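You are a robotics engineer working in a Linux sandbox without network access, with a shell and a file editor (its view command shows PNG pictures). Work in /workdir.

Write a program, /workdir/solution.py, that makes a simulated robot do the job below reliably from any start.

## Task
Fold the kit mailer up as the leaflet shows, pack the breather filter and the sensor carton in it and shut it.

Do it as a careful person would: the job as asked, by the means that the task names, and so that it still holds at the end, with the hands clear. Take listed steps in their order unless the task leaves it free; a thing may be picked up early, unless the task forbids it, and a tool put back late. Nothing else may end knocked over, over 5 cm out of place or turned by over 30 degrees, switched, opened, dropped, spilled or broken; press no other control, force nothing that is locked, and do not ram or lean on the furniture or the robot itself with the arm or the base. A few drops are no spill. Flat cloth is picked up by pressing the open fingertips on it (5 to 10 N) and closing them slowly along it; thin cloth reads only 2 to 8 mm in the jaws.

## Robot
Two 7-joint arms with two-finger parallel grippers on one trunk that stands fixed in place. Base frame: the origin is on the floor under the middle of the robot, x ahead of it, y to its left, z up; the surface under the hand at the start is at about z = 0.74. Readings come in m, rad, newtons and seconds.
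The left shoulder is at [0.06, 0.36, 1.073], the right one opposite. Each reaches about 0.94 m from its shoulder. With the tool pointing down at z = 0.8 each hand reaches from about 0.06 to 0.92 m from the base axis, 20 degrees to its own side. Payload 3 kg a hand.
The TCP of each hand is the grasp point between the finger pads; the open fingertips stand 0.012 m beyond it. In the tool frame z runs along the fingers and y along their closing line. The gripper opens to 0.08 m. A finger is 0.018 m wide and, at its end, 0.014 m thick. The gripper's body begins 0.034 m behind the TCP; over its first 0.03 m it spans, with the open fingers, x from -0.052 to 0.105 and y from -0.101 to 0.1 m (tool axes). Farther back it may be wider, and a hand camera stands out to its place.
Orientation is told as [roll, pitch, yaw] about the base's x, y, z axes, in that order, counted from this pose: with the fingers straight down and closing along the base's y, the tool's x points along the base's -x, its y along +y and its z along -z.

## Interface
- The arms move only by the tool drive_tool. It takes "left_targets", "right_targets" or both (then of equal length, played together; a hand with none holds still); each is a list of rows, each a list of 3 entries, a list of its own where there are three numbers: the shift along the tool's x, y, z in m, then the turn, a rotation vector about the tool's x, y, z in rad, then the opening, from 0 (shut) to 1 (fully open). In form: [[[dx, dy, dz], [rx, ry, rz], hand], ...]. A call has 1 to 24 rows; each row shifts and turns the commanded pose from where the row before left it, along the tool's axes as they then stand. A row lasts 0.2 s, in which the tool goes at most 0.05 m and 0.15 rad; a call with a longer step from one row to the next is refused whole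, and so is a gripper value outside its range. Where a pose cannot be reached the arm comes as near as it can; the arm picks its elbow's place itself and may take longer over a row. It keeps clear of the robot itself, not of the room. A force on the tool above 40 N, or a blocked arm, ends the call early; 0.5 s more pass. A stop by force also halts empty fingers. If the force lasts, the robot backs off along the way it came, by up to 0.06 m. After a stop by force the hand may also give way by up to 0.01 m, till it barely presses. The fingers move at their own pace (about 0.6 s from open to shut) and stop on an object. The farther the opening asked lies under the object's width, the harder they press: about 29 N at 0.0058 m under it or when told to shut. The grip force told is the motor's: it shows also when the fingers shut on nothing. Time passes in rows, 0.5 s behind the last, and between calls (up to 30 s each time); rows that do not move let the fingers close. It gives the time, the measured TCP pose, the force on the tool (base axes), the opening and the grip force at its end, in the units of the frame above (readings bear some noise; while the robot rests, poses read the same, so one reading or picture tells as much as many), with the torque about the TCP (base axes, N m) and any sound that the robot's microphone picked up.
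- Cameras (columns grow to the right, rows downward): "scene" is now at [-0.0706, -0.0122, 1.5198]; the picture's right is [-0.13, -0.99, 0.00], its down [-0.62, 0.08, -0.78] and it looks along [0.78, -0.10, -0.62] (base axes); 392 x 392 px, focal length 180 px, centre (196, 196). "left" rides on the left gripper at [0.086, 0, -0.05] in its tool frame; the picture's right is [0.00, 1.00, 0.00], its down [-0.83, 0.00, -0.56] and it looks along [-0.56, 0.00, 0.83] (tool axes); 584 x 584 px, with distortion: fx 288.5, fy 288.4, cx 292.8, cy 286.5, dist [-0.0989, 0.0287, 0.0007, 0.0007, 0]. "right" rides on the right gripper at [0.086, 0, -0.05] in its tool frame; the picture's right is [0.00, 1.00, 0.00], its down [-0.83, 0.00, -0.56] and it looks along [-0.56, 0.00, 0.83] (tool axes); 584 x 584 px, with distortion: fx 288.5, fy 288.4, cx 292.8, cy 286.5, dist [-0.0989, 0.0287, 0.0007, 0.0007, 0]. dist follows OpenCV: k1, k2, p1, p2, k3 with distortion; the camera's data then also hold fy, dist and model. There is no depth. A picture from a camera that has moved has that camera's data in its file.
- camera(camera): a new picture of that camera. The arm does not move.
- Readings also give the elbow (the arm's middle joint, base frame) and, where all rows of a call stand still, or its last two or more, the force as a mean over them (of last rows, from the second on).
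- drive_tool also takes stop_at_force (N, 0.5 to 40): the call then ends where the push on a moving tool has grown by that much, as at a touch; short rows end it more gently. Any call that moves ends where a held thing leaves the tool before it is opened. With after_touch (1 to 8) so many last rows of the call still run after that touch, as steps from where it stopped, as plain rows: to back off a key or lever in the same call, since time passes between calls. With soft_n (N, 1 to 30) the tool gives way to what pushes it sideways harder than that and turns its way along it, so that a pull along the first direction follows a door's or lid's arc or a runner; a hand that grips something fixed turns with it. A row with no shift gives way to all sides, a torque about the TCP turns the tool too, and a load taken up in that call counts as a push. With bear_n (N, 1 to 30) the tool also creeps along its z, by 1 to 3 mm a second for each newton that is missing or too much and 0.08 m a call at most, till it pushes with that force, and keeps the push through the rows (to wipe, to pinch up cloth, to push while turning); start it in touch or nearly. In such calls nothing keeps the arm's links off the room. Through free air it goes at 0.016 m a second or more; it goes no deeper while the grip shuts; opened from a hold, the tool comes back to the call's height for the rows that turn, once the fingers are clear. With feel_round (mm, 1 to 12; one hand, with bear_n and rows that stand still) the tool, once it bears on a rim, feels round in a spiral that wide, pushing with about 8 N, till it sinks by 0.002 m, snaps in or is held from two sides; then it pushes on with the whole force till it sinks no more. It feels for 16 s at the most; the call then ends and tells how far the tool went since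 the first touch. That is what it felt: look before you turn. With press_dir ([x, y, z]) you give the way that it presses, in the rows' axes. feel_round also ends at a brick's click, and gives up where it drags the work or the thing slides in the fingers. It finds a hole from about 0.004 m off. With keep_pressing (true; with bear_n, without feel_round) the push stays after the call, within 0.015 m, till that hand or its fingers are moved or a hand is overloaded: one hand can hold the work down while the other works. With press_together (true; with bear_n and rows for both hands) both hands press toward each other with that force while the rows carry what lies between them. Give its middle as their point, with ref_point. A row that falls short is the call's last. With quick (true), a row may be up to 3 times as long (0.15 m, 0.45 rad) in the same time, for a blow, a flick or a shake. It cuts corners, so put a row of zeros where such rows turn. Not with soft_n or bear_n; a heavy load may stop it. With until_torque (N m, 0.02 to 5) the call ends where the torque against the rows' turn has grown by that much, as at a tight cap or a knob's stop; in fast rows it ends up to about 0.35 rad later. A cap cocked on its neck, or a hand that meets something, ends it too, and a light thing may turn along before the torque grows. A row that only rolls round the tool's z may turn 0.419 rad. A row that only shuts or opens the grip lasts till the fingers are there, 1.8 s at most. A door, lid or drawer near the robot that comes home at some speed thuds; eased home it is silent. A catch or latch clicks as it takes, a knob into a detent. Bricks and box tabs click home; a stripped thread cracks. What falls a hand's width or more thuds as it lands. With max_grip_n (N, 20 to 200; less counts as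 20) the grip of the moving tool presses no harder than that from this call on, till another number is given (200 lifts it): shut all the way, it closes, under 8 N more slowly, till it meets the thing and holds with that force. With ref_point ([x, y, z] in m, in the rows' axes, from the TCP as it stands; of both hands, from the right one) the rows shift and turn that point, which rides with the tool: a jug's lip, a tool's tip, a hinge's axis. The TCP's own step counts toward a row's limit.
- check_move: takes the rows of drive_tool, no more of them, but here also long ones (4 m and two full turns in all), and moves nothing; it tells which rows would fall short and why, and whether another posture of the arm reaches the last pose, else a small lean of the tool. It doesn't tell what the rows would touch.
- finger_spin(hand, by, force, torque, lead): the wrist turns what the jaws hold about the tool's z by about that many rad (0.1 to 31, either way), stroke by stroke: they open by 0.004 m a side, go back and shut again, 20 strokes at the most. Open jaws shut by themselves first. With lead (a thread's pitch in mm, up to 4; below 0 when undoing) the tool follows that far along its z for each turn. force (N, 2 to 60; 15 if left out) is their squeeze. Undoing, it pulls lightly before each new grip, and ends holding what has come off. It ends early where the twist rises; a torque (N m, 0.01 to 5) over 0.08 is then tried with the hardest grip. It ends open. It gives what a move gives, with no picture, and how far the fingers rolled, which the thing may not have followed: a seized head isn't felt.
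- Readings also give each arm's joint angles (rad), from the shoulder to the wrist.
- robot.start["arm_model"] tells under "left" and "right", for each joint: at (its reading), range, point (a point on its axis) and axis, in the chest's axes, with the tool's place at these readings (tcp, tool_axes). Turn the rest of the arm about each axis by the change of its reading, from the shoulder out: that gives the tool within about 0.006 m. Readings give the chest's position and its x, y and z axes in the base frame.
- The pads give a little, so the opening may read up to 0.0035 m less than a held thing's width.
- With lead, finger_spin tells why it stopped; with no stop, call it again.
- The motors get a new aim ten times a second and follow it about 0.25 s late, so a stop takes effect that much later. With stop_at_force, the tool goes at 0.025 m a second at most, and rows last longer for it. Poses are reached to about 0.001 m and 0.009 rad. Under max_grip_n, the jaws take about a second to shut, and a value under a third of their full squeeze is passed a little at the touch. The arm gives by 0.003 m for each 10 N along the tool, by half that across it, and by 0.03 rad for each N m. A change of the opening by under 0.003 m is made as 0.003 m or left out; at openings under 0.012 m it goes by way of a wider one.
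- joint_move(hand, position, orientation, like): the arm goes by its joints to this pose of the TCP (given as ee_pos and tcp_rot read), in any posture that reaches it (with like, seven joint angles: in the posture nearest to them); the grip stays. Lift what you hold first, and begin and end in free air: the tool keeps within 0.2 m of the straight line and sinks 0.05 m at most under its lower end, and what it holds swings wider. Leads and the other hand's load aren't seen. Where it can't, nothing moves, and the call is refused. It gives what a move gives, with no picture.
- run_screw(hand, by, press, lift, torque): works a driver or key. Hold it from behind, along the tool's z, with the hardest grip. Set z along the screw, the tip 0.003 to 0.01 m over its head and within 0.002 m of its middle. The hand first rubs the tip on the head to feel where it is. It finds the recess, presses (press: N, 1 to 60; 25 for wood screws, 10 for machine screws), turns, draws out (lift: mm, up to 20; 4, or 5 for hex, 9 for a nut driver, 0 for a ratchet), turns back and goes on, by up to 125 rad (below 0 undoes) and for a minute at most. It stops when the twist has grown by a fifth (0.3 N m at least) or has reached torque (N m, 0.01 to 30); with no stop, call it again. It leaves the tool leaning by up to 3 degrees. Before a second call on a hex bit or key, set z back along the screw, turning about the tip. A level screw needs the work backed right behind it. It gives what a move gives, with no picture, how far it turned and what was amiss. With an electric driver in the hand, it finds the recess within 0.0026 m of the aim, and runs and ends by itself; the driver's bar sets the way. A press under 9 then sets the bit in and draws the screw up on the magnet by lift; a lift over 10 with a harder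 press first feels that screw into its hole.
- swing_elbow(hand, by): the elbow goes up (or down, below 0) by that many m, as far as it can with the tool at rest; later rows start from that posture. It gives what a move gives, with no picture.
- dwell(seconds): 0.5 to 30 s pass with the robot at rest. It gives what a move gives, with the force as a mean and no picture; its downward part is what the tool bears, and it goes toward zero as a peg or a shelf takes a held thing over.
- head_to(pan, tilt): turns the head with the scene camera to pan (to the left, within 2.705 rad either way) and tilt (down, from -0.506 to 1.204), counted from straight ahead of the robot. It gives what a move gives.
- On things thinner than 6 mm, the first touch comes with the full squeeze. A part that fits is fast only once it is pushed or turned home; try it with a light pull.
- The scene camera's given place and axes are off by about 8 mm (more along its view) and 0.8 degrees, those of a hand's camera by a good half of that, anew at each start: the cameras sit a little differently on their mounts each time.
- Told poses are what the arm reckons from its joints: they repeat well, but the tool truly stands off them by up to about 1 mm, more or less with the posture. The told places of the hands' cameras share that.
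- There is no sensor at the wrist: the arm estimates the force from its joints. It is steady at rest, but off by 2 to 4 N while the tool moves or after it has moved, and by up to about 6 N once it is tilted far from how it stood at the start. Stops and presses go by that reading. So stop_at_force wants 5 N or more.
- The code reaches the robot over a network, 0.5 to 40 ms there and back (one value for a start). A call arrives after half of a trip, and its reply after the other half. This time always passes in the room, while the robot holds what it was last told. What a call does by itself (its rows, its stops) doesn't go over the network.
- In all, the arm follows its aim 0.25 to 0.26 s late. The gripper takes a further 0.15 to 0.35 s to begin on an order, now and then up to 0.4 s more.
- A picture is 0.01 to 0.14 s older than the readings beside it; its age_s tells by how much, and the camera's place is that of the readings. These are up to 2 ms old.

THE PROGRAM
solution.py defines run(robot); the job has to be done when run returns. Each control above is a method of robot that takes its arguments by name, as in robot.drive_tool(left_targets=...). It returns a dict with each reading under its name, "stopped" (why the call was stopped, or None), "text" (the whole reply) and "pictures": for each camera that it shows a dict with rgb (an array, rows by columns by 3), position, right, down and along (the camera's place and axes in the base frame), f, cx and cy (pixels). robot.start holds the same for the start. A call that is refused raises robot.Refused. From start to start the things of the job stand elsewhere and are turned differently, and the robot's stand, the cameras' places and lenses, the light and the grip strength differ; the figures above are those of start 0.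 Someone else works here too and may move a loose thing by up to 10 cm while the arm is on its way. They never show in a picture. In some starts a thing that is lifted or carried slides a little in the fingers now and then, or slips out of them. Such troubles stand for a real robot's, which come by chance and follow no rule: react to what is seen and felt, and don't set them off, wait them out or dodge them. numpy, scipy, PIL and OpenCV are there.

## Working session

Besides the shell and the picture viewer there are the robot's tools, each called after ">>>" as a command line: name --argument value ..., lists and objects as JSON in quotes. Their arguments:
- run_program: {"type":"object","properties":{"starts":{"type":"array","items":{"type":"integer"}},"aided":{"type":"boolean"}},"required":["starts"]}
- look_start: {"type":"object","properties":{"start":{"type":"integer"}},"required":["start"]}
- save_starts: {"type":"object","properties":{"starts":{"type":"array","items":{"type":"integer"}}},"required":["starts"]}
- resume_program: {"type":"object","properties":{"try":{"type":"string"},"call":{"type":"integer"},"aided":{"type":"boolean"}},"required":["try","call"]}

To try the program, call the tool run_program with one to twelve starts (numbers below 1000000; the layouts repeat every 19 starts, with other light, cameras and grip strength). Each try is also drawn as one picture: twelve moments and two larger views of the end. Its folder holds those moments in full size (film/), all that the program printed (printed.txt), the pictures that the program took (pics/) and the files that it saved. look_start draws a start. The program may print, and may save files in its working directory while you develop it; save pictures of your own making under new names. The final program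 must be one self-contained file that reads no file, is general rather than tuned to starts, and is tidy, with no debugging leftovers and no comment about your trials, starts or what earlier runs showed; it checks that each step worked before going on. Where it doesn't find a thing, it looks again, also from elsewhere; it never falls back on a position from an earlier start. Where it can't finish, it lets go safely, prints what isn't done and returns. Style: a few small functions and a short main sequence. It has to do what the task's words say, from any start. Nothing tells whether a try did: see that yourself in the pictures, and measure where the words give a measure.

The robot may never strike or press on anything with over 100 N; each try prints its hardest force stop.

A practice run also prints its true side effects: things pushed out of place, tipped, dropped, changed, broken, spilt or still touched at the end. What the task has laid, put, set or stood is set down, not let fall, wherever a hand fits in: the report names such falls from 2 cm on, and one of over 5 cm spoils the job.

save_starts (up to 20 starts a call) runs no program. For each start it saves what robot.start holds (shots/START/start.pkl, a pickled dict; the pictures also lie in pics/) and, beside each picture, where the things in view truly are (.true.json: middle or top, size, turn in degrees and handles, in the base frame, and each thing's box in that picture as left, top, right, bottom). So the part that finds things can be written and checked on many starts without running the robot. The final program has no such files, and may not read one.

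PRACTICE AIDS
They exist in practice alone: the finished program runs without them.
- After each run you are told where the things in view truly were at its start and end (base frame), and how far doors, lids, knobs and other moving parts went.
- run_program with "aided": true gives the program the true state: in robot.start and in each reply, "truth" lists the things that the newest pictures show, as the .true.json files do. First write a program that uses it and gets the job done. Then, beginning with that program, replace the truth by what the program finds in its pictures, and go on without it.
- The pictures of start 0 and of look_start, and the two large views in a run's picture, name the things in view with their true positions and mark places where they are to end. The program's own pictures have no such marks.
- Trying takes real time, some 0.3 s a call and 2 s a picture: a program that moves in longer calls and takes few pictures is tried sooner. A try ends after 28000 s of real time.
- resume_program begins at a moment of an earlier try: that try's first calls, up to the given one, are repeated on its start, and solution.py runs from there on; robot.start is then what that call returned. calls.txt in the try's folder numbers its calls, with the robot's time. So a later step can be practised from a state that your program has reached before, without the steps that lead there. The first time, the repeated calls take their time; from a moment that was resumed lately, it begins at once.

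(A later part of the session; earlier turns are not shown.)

View /tmp/scenes.png

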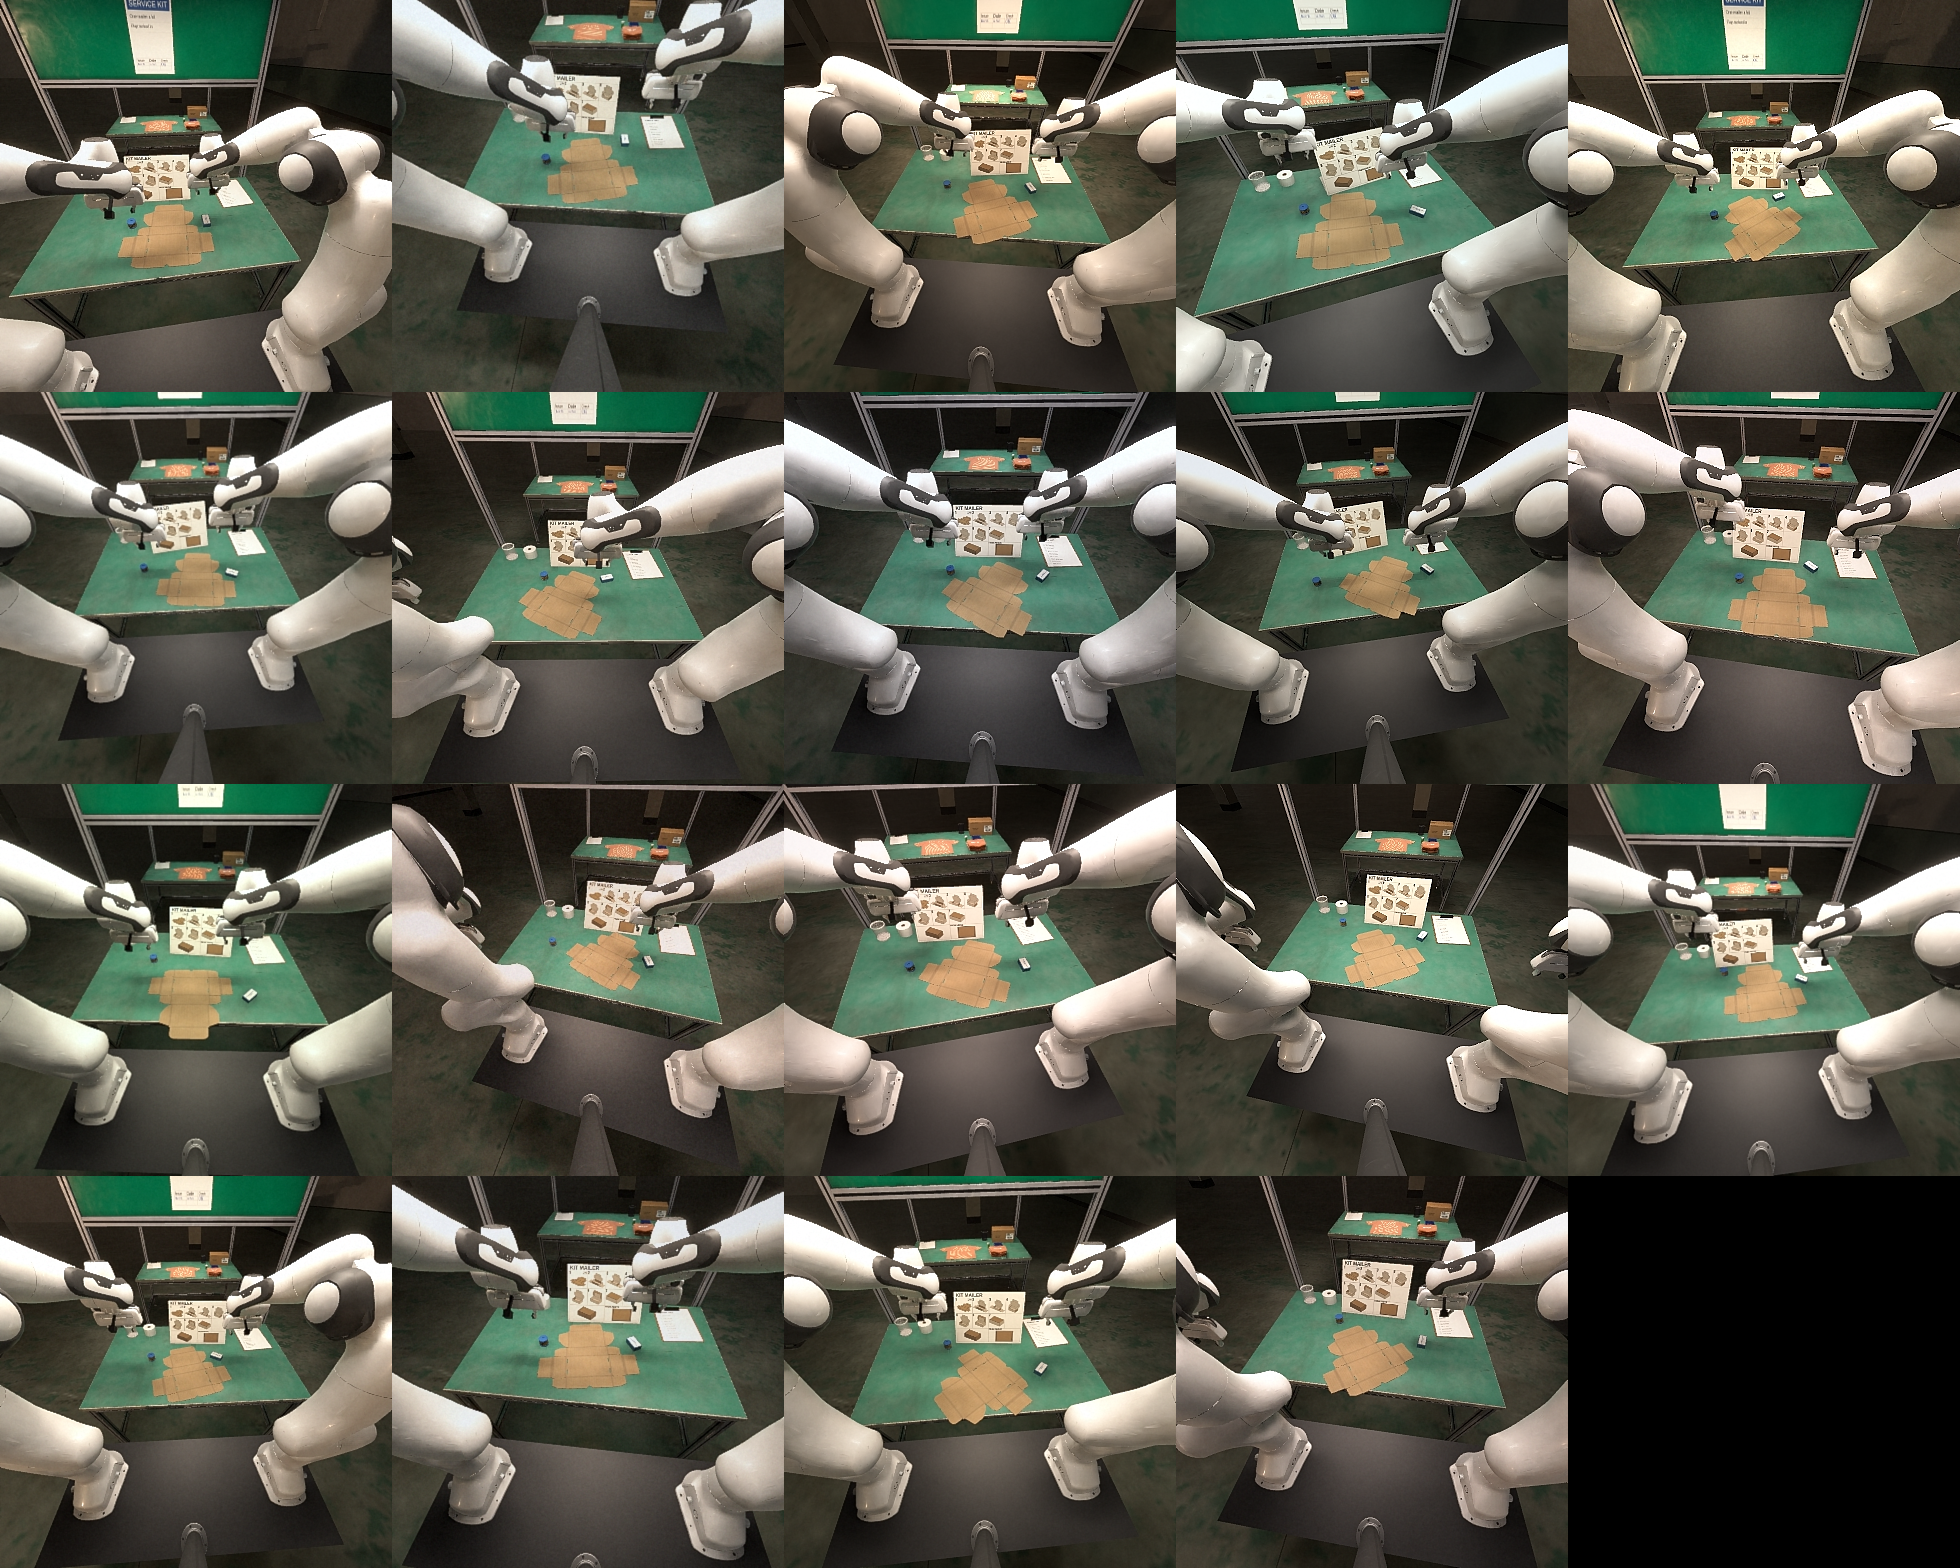

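View /tmp/lefts.png

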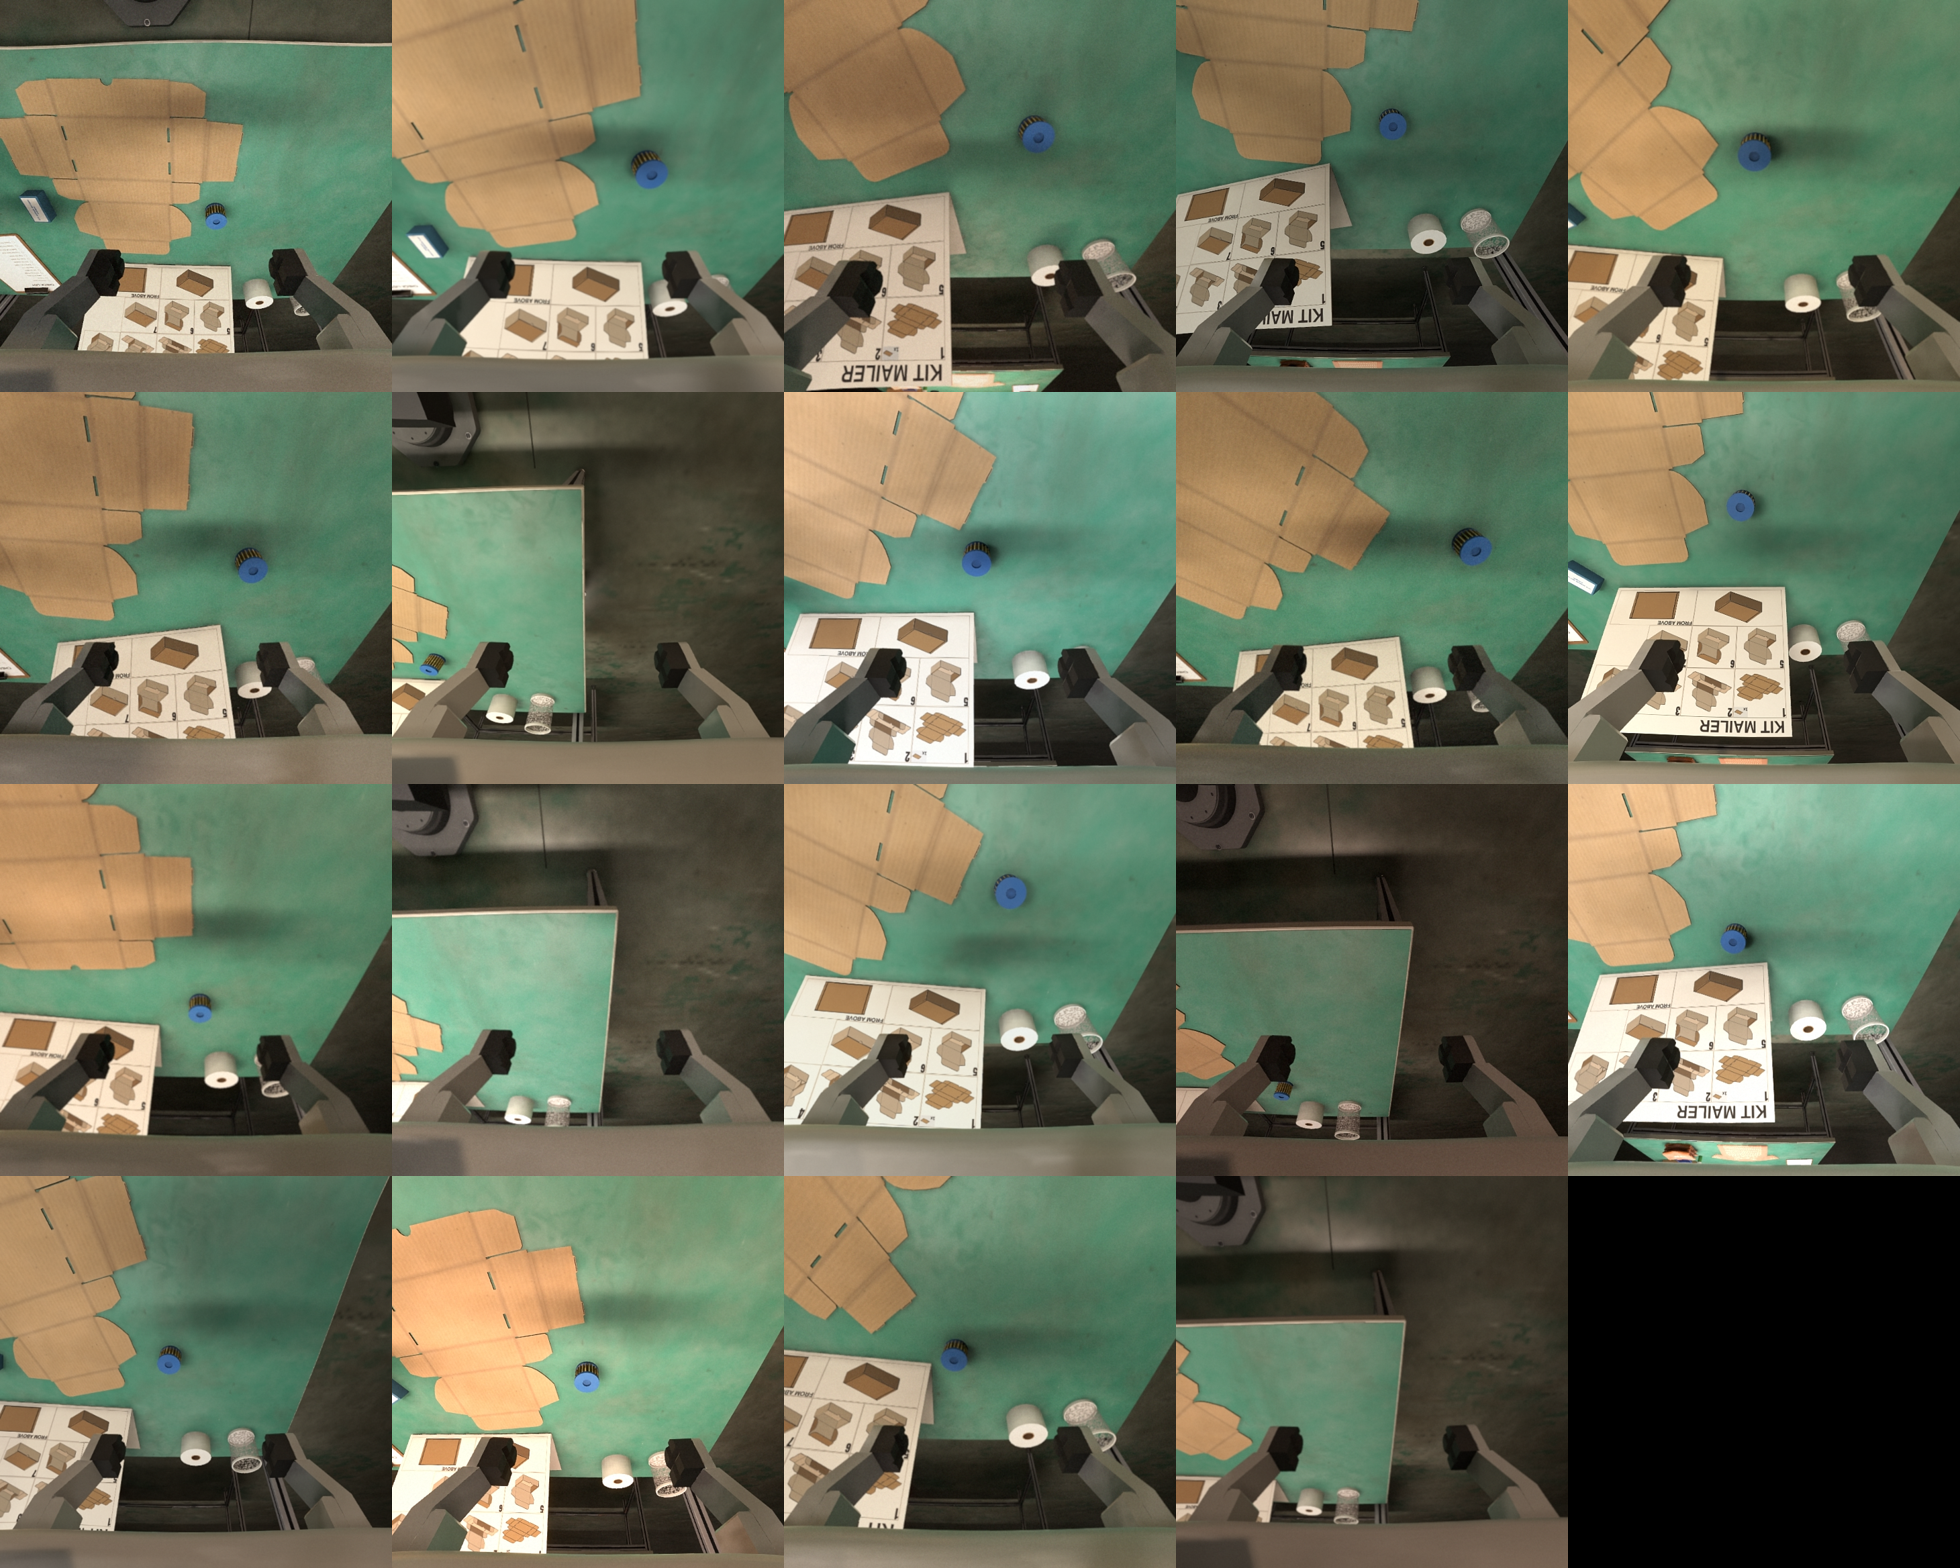

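```bash
cd /workdir; mkdir -p dev; cat > dev/base.py <<'EOF'
import numpy as np, cv2
from scipy.spatial.transform import Rotation as Rot

DOWN = np.diag([-1.0, 1.0, -1.0])

def rot(axis, a):
    v = np.array(axis, float)
    return Rot.from_rotvec(v / np.linalg.norm(v) * a).as_matrix()

def rpy_to_R(rpy):
    return Rot.from_euler('xyz', rpy).as_matrix() @ DOWN

def R_to_rpy(R):
    return Rot.from_matrix(R @ DOWN.T).as_euler('xyz')

class Bot:
    def __init__(s, robot):
        s.r = robot
        s.last = robot.start
        s.p = {}; s.R = {}; s.g = {}
        for h in ('left', 'right'):
            s.sync(h)
            s.g[h] = min(1.0, s.last[h + '_gripper_width'] / 0.08)
    def sync(s, h):
        s.p[h] = np.array(s.last[h + '_ee_pos']); s.R[h] = rpy_to_R(s.last[h + '_tcp_rot'])
    def rows(s, h, p, R, g, n):
        out = []
        p0, R0 = s.p[h], s.R[h]
        rv = Rot.from_matrix(R0.T @ R).as_rotvec() / n
        Rk = R0
        for k in range(n):
            out.append([(Rk.T @ (p - p0) / n).tolist(), rv.tolist(), g])
            Rk = Rk @ Rot.from_rotvec(rv).as_matrix()
        s.p[h], s.R[h], s.g[h] = np.array(p, float), R, g
        return out
    def go(s, step=0.04, turn=0.13, opts={}, **tg):
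        n = 1
        T = {}
        for h, (p, R, g) in tg.items():
            p = s.p[h] if p is None else np.array(p, float)
            R = s.R[h] if R is None else R
            g = s.g[h] if g is None else g
            T[h] = (p, R, g)
            n = max(n, int(np.ceil(np.linalg.norm(p - s.p[h]) / step)), int(np.ceil(Rot.from_matrix(s.R[h].T @ R).magnitude() / turn)))
        rows = {h + '_targets': s.rows(h, *T[h], n) for h in T}
        for i in range(0, n, 24):
            s.last = s.r.drive_tool(**{k: v[i:i + 24] for k, v in rows.items()}, **opts)
            if s.last['stopped']:
                print('stopped', s.last['stopped'])
                for h in T: s.sync(h)
                break
        return s.last
EOF
cat > dev/e1.py <<'EOF'
def run(robot):
    b = Bot(robot)
    r = b.go(right=([0.5, -0.4, 1.05], None, 0), left=([0.62, 0.05, 1.0], rot([0,1,0], -0.4) @ DOWN, 1))
    print(r['text']); print(r.keys()); print(r['pictures'].keys())
    print(robot.camera(camera='left')['text'])
    r = b.go(left=([0.76, 0.05, 0.88], rot([0,1,0], -0.6) @ DOWN, 1))
    robot.camera(camera='left')
    r = b.go(left=([0.78, 0.05, 0.84], rot([0,1,0], -0.6) @ DOWN, 1))
    robot.camera(camera='left')
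    r = b.go(left=([0.55, 0.05, 1.0], rot([0,1,0], 0.55) @ DOWN, 1))
    robot.camera(camera='left')
    r = b.go(left=([0.55, 0.2, 0.84], rot([0,1,0], 0.4) @ DOWN, 1))
    robot.camera(camera='left')
    r = b.go(left=([0.7, 0.05, 0.88], rot([0,1,0], 0.4) @ DOWN, 1))
    robot.camera(camera='left')
    robot.camera(camera='right')
    robot.camera(camera='scene')
EOF
cat dev/base.py dev/e1.py > solution.py
```

```text
(no output)
```

>>> run_program --starts '[0]' --aided true

```text
start 0: the program ran to its end; ended at 12 s after 14 calls; force stops 0; side effects: none; picture: runs/002_start0/film.png
truly, at the start (base frame, m): kit mailer middle [0.53, 0.05, 0.741], turned -93.0 degrees; breather filter middle [0.686, 0.25, 0.76], turned 163.0 degrees; kit mailer inside top [0.534, 0.05, 0.743], turned -93.0 degrees; sensor carton middle [0.662, -0.178, 0.754], turned 0.0 degrees; kit mailer right back ear middle [0.62, -0.089, 0.741], turned to 0.0 degrees (shut 90.0, open 0.0); kit mailer right inner wall middle [0.519, -0.159, 0.741], turned to 0.0 degrees (shut 90.0, open 0.0); kit mailer right wall top middle [0.521, -0.124, 0.741], turned to 0.0 degrees (shut 90.0, open 0.0); kit mailer right lid wing middle [0.72, -0.08, 0.741], turned to 0.0 degrees (shut 90.0, open 0.0); kit mailer right outer wall middle [0.523, -0.09, 0.741], turned to 0.0 degrees (shut 90.0, open 0.0); kit mailer left front ear middle [0.44, 0.19, 0.741], turned to -0.0 degrees (shut 90.0, open 0.0); kit mailer left outer wall middle [0.537, 0.19, 0.741], turned to 0.0 degrees (shut 90.0, open 0.0); kit mailer left wall top middle [0.538, 0.225, 0.741], turned to 0.0 degrees (shut 90.0, open 0.0); kit mailer left inner wall middle [0.54, 0.259, 0.741], turned to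 0.0 degrees (shut 90.0, open 0.0); kit mailer back wall middle [0.628, 0.045, 0.741], turned to -0.0 degrees (shut 90.0, open 0.0); kit mailer right front ear middle [0.426, -0.08, 0.741], turned to -0.0 degrees (shut 90.0, open 0.0); kit mailer lid middle [0.724, 0.041, 0.741], turned to -0.0 degrees (shut 90.0, open 0.0)
truly, at the end (base frame, m): kit mailer middle [0.53, 0.05, 0.741], turned -93.0 degrees; breather filter middle [0.686, 0.25, 0.76], turned 163.0 degrees; kit mailer inside top [0.534, 0.05, 0.743], turned -93.0 degrees; sensor carton middle [0.662, -0.178, 0.754], turned 0.0 degrees; kit mailer lid middle [0.724, 0.041, 0.741], turned to -0.0 degrees (shut 90.0, open 0.0); kit mailer back wall middle [0.628, 0.045, 0.741], turned to -0.0 degrees (shut 90.0, open 0.0); kit mailer left lid wing middle [0.731, 0.161, 0.741], turned to 0.0 degrees (shut 90.0, open 0.0); kit mailer tuck flap middle [0.817, 0.036, 0.741], turned to -0.0 degrees (shut 90.0, open 0.0); kit mailer right lid wing middle [0.72, -0.08, 0.741], turned to 0.0 degrees (shut 90.0, open 0.0); kit mailer left back ear middle [0.633, 0.18, 0.741], turned to 0.0 degrees (shut 90.0, open 0.0); kit mailer right back ear middle [0.62, -0.089, 0.741], turned to 0.0 degrees (shut 90.0, open 0.0); kit mailer left outer wall middle [0.537, 0.19, 0.741], turned to 0.0 degrees (shut 90.0, open 0.0); kit mailer right outer wall middle [0.523, -0.09, 0.741], turned to 0.0 degrees (shut 90.0, open 0.0); kit mailer left wall top middle [0.538, 0.225, 0.741], turned to 0.0 degrees (shut 90.0, open 0.0); kit mailer right wall top middle [0.521, -0.124, 0.741], turned to 0.0 degrees (shut 90.0, open 0.0); leaflet middle [0.992, 0.096, 0.873], turned -92.0 degrees
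truly, parts that move: kit mailer right back ear turns from 90 (shut) to 0 (open) degrees: 0 at the start, 0 to 0 on the way, 0 at the end; kit mailer right inner wall turns from 90 (shut) to 0 (open) degrees: 0 at the start, 0 to 0 on the way, 0 at the end; kit mailer right wall top turns from 90 (shut) to 0 (open) degrees: 0 at the start, 0 to 0 on the way, 0 at the end; kit mailer right lid wing turns from 90 (shut) to 0 (open) degrees: 0 at the start, 0 to 0 on the way, 0 at the end; kit mailer right outer wall turns from 90 (shut) to 0 (open) degrees: 0 at the start, 0 to 0 on the way, 0 at the end; kit mailer left front ear turns from 90 (shut) to 0 (open) degrees: -0 at the start, -0 to -0 on the way, -0 at the end; kit mailer left outer wall turns from 90 (shut) to 0 (open) degrees: 0 at the start, 0 to 0 on the way, 0 at the end; kit mailer left wall top turns from 90 (shut) to 0 (open) degrees: 0 at the start, 0 to 0 on the way, 0 at the end
clock: 2.7
left_ee_pos: [0.6202, 0.0517, 1.0004]
left_tcp_rot: [0.0, -0.399, 0.002]
left_wrist_force: [0.2, 0.6, 0.5]
left_moment: [-0.12, 0.22, -0.12]
left_gripper_width: 0.08
left_gripper_force: 0.2
left_joint angles: [0.293, 0.227, 0.232, 2.077, -0.485, 0.541, 0.894]
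left_elbow: [0.1969, 0.2988, 1.3631]
right_ee_pos: [0.4996, -0.3996, 1.0494]
right_tcp_rot: [-0.002, 0.0, 0.002]
right_wrist_force: [0.3, 0.3, 0.9]
right_moment: [0.07, 0.16, -0.05]
right_gripper_width: 0.0
right_gripper_force: 22.2
right_joint angles: [0.031, -0.297, -0.117, 2.449, -0.044, 0.986, -0.059]
right_elbow: [0.0471, -0.3701, 1.399]
left joints allow a turn about the tool's z of: [4.712, -1.222]
right joints allow a turn about the tool's z of: [2.269, -4.363]
chest position: [-0.0, 0.0001, 1.0731]
chest axes: [[1.0, 0.0, 0.0], [0.0, 1.0, 0.0], [0.0, 0.0, 1.0]]
head pan, tilt: [-0.129, 0.674]
dict_keys(['stopped', 'text', 'clock', 'left_ee_pos', 'left_tcp_rot', 'left_wrist_force', 'left_moment', 'left_gripper_width', 'left_gripper_force', 'left_joint angles', 'left_elbow', 'right_ee_pos', 'right_tcp_rot', 'right_wrist_force', 'right_moment', 'right_gripper_width', 'right_gripper_force', 'right_joint angles', 'right_elbow', "left joints allow a turn about the tool's z of", "right joints allow a turn about the tool's z of", 'chest position', 'chest axes', 'head pan, tilt', 'truth', 'pictures'])
dict_keys([])
taken
```

```bash
cd /workdir/runs/002_start0; ls . pics film; cat calls.txt
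```

```text
.:
calls.txt
film
film.png
pics
printed.txt
solution.py

film:
00_0s.png
01_0s.png
02_6s.png
03_6s.png
04_6s.png
05_12s.png
06_12s.png
07_12s.png
08_12s.png
09_12s.png
10_12s.png
11_12s.png

pics:
000_left.json
000_left.png
000_right.json
000_right.png
000_scene.json
000_scene.png
002_left.json
002_left.png
004_left.json
004_left.png
007_left.json
007_left.png
009_left.json
009_left.png
011_left.json
011_left.png
014_left.json
014_left.png
015_right.json
015_right.png
016_scene.json
016_scene.png
1 2.7 s drive_tool
2 2.7 s camera
3 4.2 s drive_tool
4 4.2 s camera
5 5.9 s drive_tool
6 5.9 s camera
7 8.3 s drive_tool
8 8.3 s camera
9 10.1 s drive_tool
10 10.1 s camera
11 11.8 s drive_tool
12 11.8 s camera
13 11.8 s camera
14 11.8 s camera
```

```bash
cd /workdir/runs/002_start0; python3 -c "
from PIL import Image
a=Image.open('pics/004_left.png').rotate(180).resize((1168,1168),Image.LANCZOS); a.save('/tmp/a.png')
W=Image.new('RGB',(584*3,584*2))
for i,n in enumerate(['002_left','007_left','009_left','011_left','014_left','015_right']): W.paste(Image.open(f'pics/{n}.png').rotate(180),(i%3*584,i//3*584))
W.save('/tmp/b.png')
"
```

```text
(no output)
```

View /tmp/b.png

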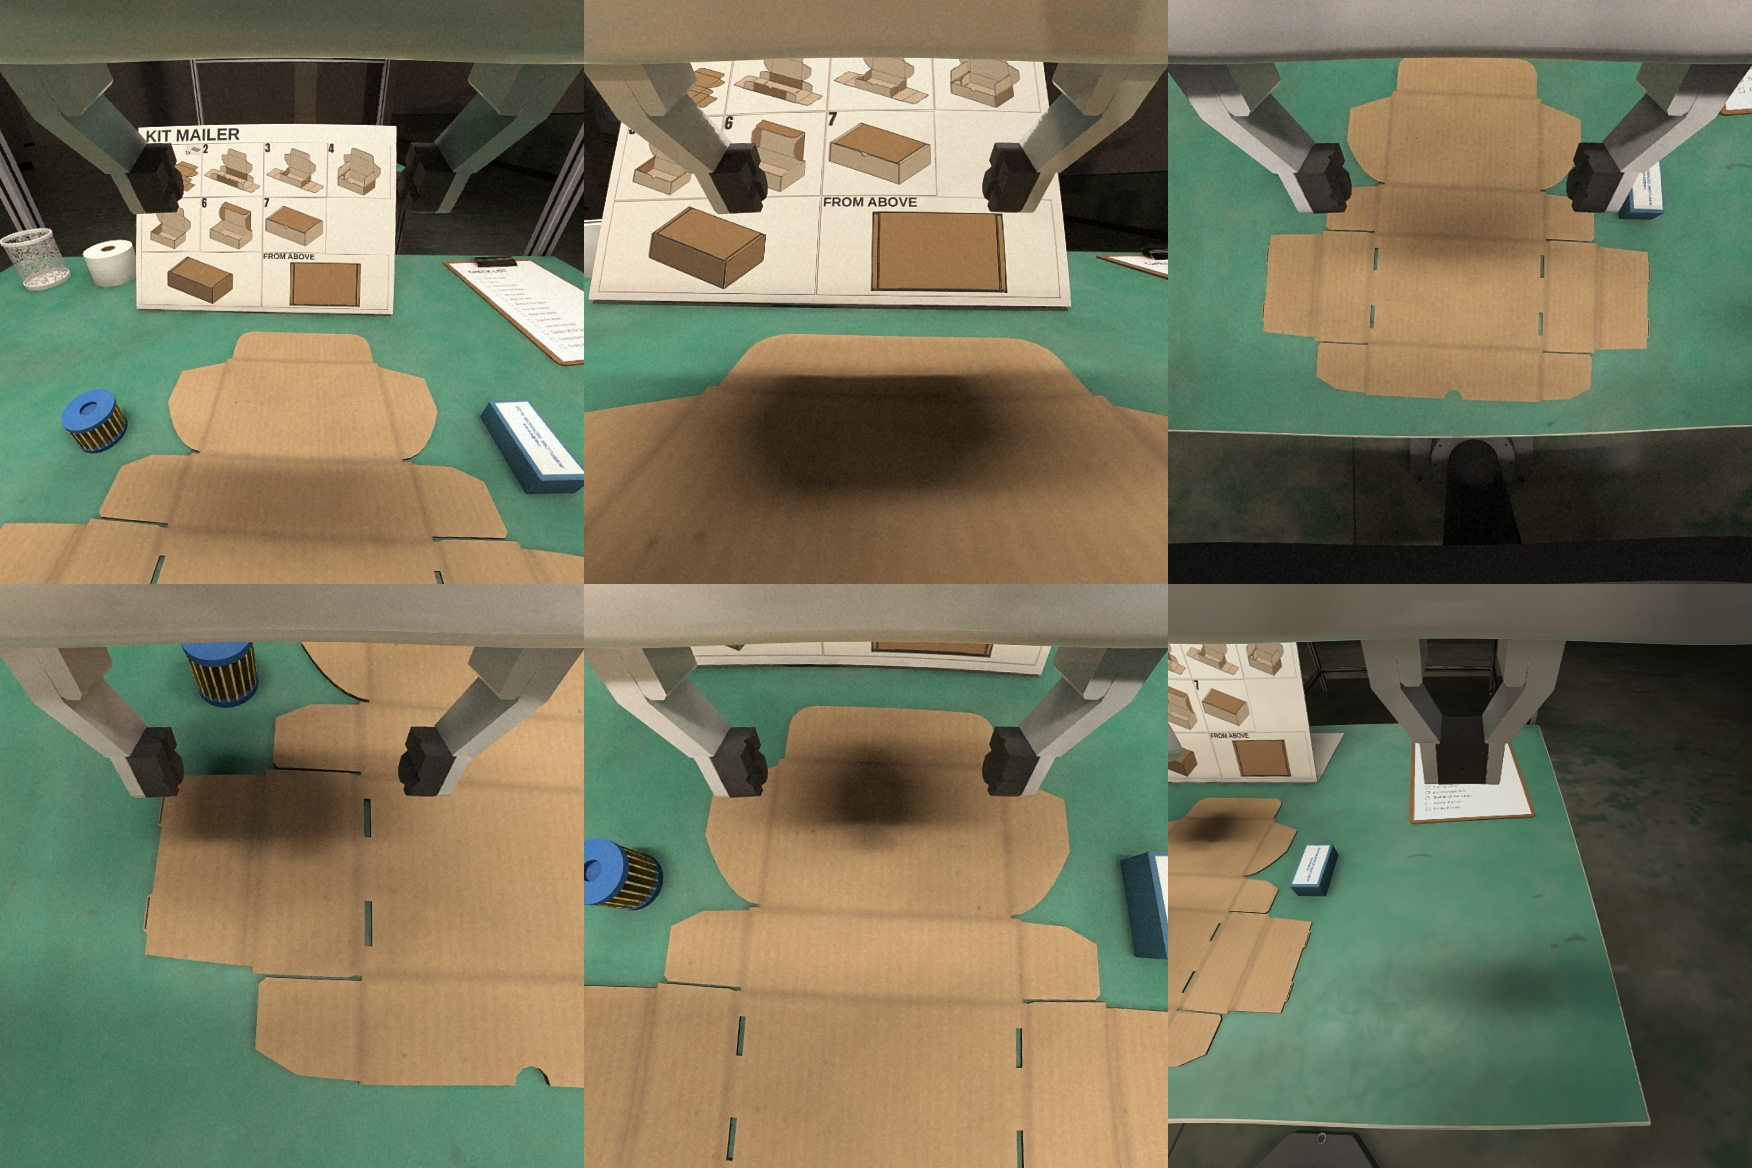

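View /workdir/runs/002_start0/film.png

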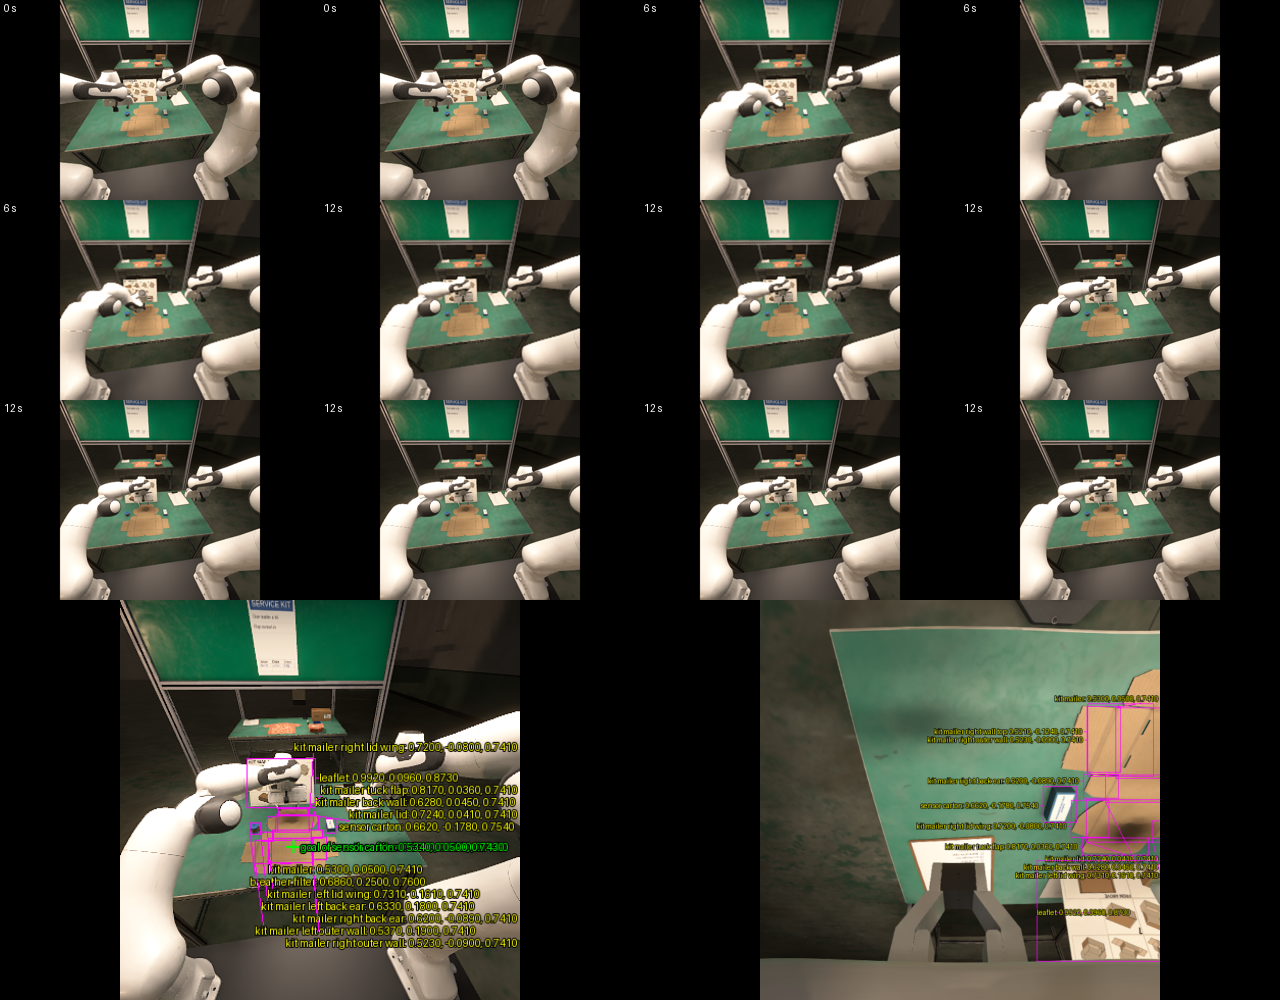

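```bash
cd /workdir; cat > dev/e1.py <<'EOF'
def run(robot):
    b = Bot(robot)
    r = b.go(right=([0.5, -0.4, 1.05], None, 0), left=([0.62, 0.05, 1.0], rot([0,1,0], -0.4) @ DOWN, 1))
    for y in (0.16, 0.04):
      for z in (1.0, 0.93):
        r = b.go(left=([0.87, y, z], rot([0,1,0], -0.6) @ DOWN, 1))
        robot.camera(camera='left')
    r = b.go(left=([0.6, 0.1, 1.0], rot([0,1,0], 0) @ DOWN, 1))
    # look at the other gripper
    r = b.go(left=([0.5, 0.12, 0.95], rot([0,0,1], -np.pi/2)@rot([0,1,0], -0.8) @ DOWN, 1), right=([0.5,-0.12,0.92], DOWN, 1))
    robot.camera(camera='left')
    r = b.go(right=([0.5,-0.12,0.92], rot([0,0,1], np.pi/2)@DOWN, 1))
    robot.camera(camera='left')
    r = b.go(right=([0.5,-0.12,0.92], rot([0,0,1], np.pi/2)@DOWN, 0.5))
    robot.camera(camera='left')
    r = b.go(right=([0.5,-0.12,0.92], rot([0,0,1], np.pi/2)@DOWN, 0))
    robot.camera(camera='left')
    print(r['text'])
EOF
cat dev/base.py dev/e1.py > solution.py
```

```text
(no output)
```

>>> run_program --starts '[0]'

```text
start 0: the program ran to its end; ended at 21 s after 18 calls; force stops 0; side effects: none; picture: runs/003_start0/film.png
truly, at the start (base frame, m): kit mailer middle [0.53, 0.05, 0.741], turned -93.0 degrees; breather filter middle [0.686, 0.25, 0.76], turned 163.0 degrees; kit mailer inside top [0.534, 0.05, 0.743], turned -93.0 degrees; sensor carton middle [0.662, -0.178, 0.754], turned 0.0 degrees; kit mailer right back ear middle [0.62, -0.089, 0.741], turned to 0.0 degrees (shut 90.0, open 0.0); kit mailer right inner wall middle [0.519, -0.159, 0.741], turned to 0.0 degrees (shut 90.0, open 0.0); kit mailer right wall top middle [0.521, -0.124, 0.741], turned to 0.0 degrees (shut 90.0, open 0.0); kit mailer right lid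 wing middle [0.72, -0.08, 0.741], turned to 0.0 degrees (shut 90.0, open 0.0); kit mailer right outer wall middle [0.523, -0.09, 0.741], turned to 0.0 degrees (shut 90.0, open 0.0); kit mailer left front ear middle [0.44, 0.19, 0.741], turned to -0.0 degrees (shut 90.0, open 0.0); kit mailer left outer wall middle [0.537, 0.19, 0.741], turned to 0.0 degrees (shut 90.0, open 0.0); kit mailer left wall top middle [0.538, 0.225, 0.741], turned to 0.0 degrees (shut 90.0, open 0.0); kit mailer left inner wall middle [0.54, 0.259, 0.741], turned to 0.0 degrees (shut 90.0, open 0.0); kit mailer back wall middle [0.628, 0.045, 0.741], turned to -0.0 degrees (shut 90.0, open 0.0); kit mailer right front ear middle [0.426, -0.08, 0.741], turned to -0.0 degrees (shut 90.0, open 0.0); kit mailer lid middle [0.724, 0.041, 0.741], turned to -0.0 degrees (shut 90.0, open 0.0)
truly, at the end (base frame, m): kit mailer middle [0.53, 0.05, 0.741], turned -93.0 degrees; breather filter middle [0.686, 0.25, 0.76], turned 163.0 degrees; kit mailer inside top [0.534, 0.05, 0.743], turned -93.0 degrees; sensor carton middle [0.662, -0.178, 0.754], turned 0.0 degrees; kit mailer right wall top middle [0.521, -0.124, 0.741], turned to 0.0 degrees (shut 90.0, open 0.0); kit mailer right outer wall middle [0.523, -0.09, 0.741], turned to 0.0 degrees (shut 90.0, open 0.0); kit mailer right inner wall middle [0.519, -0.159, 0.741], turned to 0.0 degrees (shut 90.0, open 0.0); kit mailer right front ear middle [0.426, -0.08, 0.741], turned to -0.0 degrees (shut 90.0, open 0.0); kit mailer right back ear middle [0.62, -0.089, 0.741], turned to 0.0 degrees (shut 90.0, open 0.0); kit mailer left outer wall middle [0.537, 0.19, 0.741], turned to 0.0 degrees (shut 90.0, open 0.0); kit mailer left front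 ear middle [0.44, 0.19, 0.741], turned to -0.0 degrees (shut 90.0, open 0.0); kit mailer front wall middle [0.432, 0.055, 0.741], turned to 0.0 degrees (shut 90.0, open 0.0); kit mailer left inner wall middle [0.54, 0.259, 0.741], turned to 0.0 degrees (shut 90.0, open 0.0); kit mailer left back ear middle [0.633, 0.18, 0.741], turned to 0.0 degrees (shut 90.0, open 0.0); kit mailer back wall middle [0.628, 0.045, 0.741], turned to -0.0 degrees (shut 90.0, open 0.0); kit mailer right lid wing middle [0.72, -0.08, 0.741], turned to 0.0 degrees (shut 90.0, open 0.0)
truly, parts that move: kit mailer right back ear turns from 90 (shut) to 0 (open) degrees: 0 at the start, 0 to 0 on the way, 0 at the end; kit mailer right inner wall turns from 90 (shut) to 0 (open) degrees: 0 at the start, 0 to 0 on the way, 0 at the end; kit mailer right wall top turns from 90 (shut) to 0 (open) degrees: 0 at the start, 0 to 0 on the way, 0 at the end; kit mailer right lid wing turns from 90 (shut) to 0 (open) degrees: 0 at the start, 0 to 0 on the way, 0 at the end; kit mailer right outer wall turns from 90 (shut) to 0 (open) degrees: 0 at the start, 0 to 0 on the way, 0 at the end; kit mailer left front ear turns from 90 (shut) to 0 (open) degrees: -0 at the start, -0 to -0 on the way, -0 at the end; kit mailer left outer wall turns from 90 (shut) to 0 (open) degrees: 0 at the start, 0 to 0 on the way, 0 at the end; kit mailer left wall top turns from 90 (shut) to 0 (open) degrees: 0 at the start, 0 to 0 on the way, 0 at the end
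clock: 20.5
left_ee_pos: [0.5004, 0.1199, 0.9503]
left_tcp_rot: [0.0, -0.803, -1.568]
left_wrist_force: [0.2, 0.0, 0.2]
left_mean force: [0.29, -0.01, 0.17]
left_moment: [0.25, 0.35, -0.21]
left_gripper_width: 0.08
left_gripper_force: 0.1
left_joint angles: [-0.12, 0.033, 0.456, 2.459, 1.229, 0.789, -2.21]
left_elbow: [0.1479, 0.334, 1.3861]
right_ee_pos: [0.5001, -0.1193, 0.9194]
right_tcp_rot: [-0.002, -0.002, 1.574]
right_wrist_force: [-0.8, -0.9, 0.1]
right_mean force: [-0.81, -0.86, 0.07]
right_moment: [0.14, 0.01, 0.02]
right_gripper_width: 0.0
right_gripper_force: 22.2
right_joint angles: [0.19, 0.103, 0.307, 2.386, -0.049, 0.656, -1.038]
right_elbow: [0.1641, -0.3149, 1.379]
right joints allow a turn about the tool's z of: [3.142, -2.618]
chest position: [-0.0, 0.0001, 1.0731]
chest axes: [[1.0, 0.0, 0.0], [0.0, 1.0, 0.0], [0.0, 0.0, 1.0]]
head pan, tilt: [-0.129, 0.674]
```

```bash
cd /workdir; cat > dev/mont.py <<'EOF'
import sys,glob
from PIL import Image, ImageDraw
# usage: mont.py out cols size files...
out,cols,size=sys.argv[1],int(sys.argv[2]),int(sys.argv[3])
fs=sys.argv[4:]
rows=(len(fs)+cols-1)//cols
W=Image.new('RGB',(size*cols,size*rows))
for i,f in enumerate(fs):
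    m=Image.open(f).convert('RGB')
    if f.endswith('left.png') or f.endswith('right.png'): m=m.rotate(180)
    m=m.resize((size,size),Image.LANCZOS)
    ImageDraw.Draw(m).text((3,3),f.split('/')[-1],fill=(255,255,0))
    W.paste(m,(i%cols*size,i//cols*size))
W.save(out)
EOF
ls runs/003_start0/pics/*.png; python3 dev/mont.py /tmp/b.png 2 700 $(ls runs/003_start0/pics/*left.png | sed -n 2,5p);  python3 dev/mont.py /tmp/a.png 2 584 $(ls runs/003_start0/pics/*left.png | sed -n 6,9p)
```

```text
runs/003_start0/pics/000_left.png
runs/003_start0/pics/000_right.png
runs/003_start0/pics/000_scene.png
runs/003_start0/pics/004_left.png
runs/003_start0/pics/006_left.png
runs/003_start0/pics/008_left.png
runs/003_start0/pics/010_left.png
runs/003_start0/pics/014_left.png
runs/003_start0/pics/017_left.png
runs/003_start0/pics/019_left.png
runs/003_start0/pics/021_left.png
```

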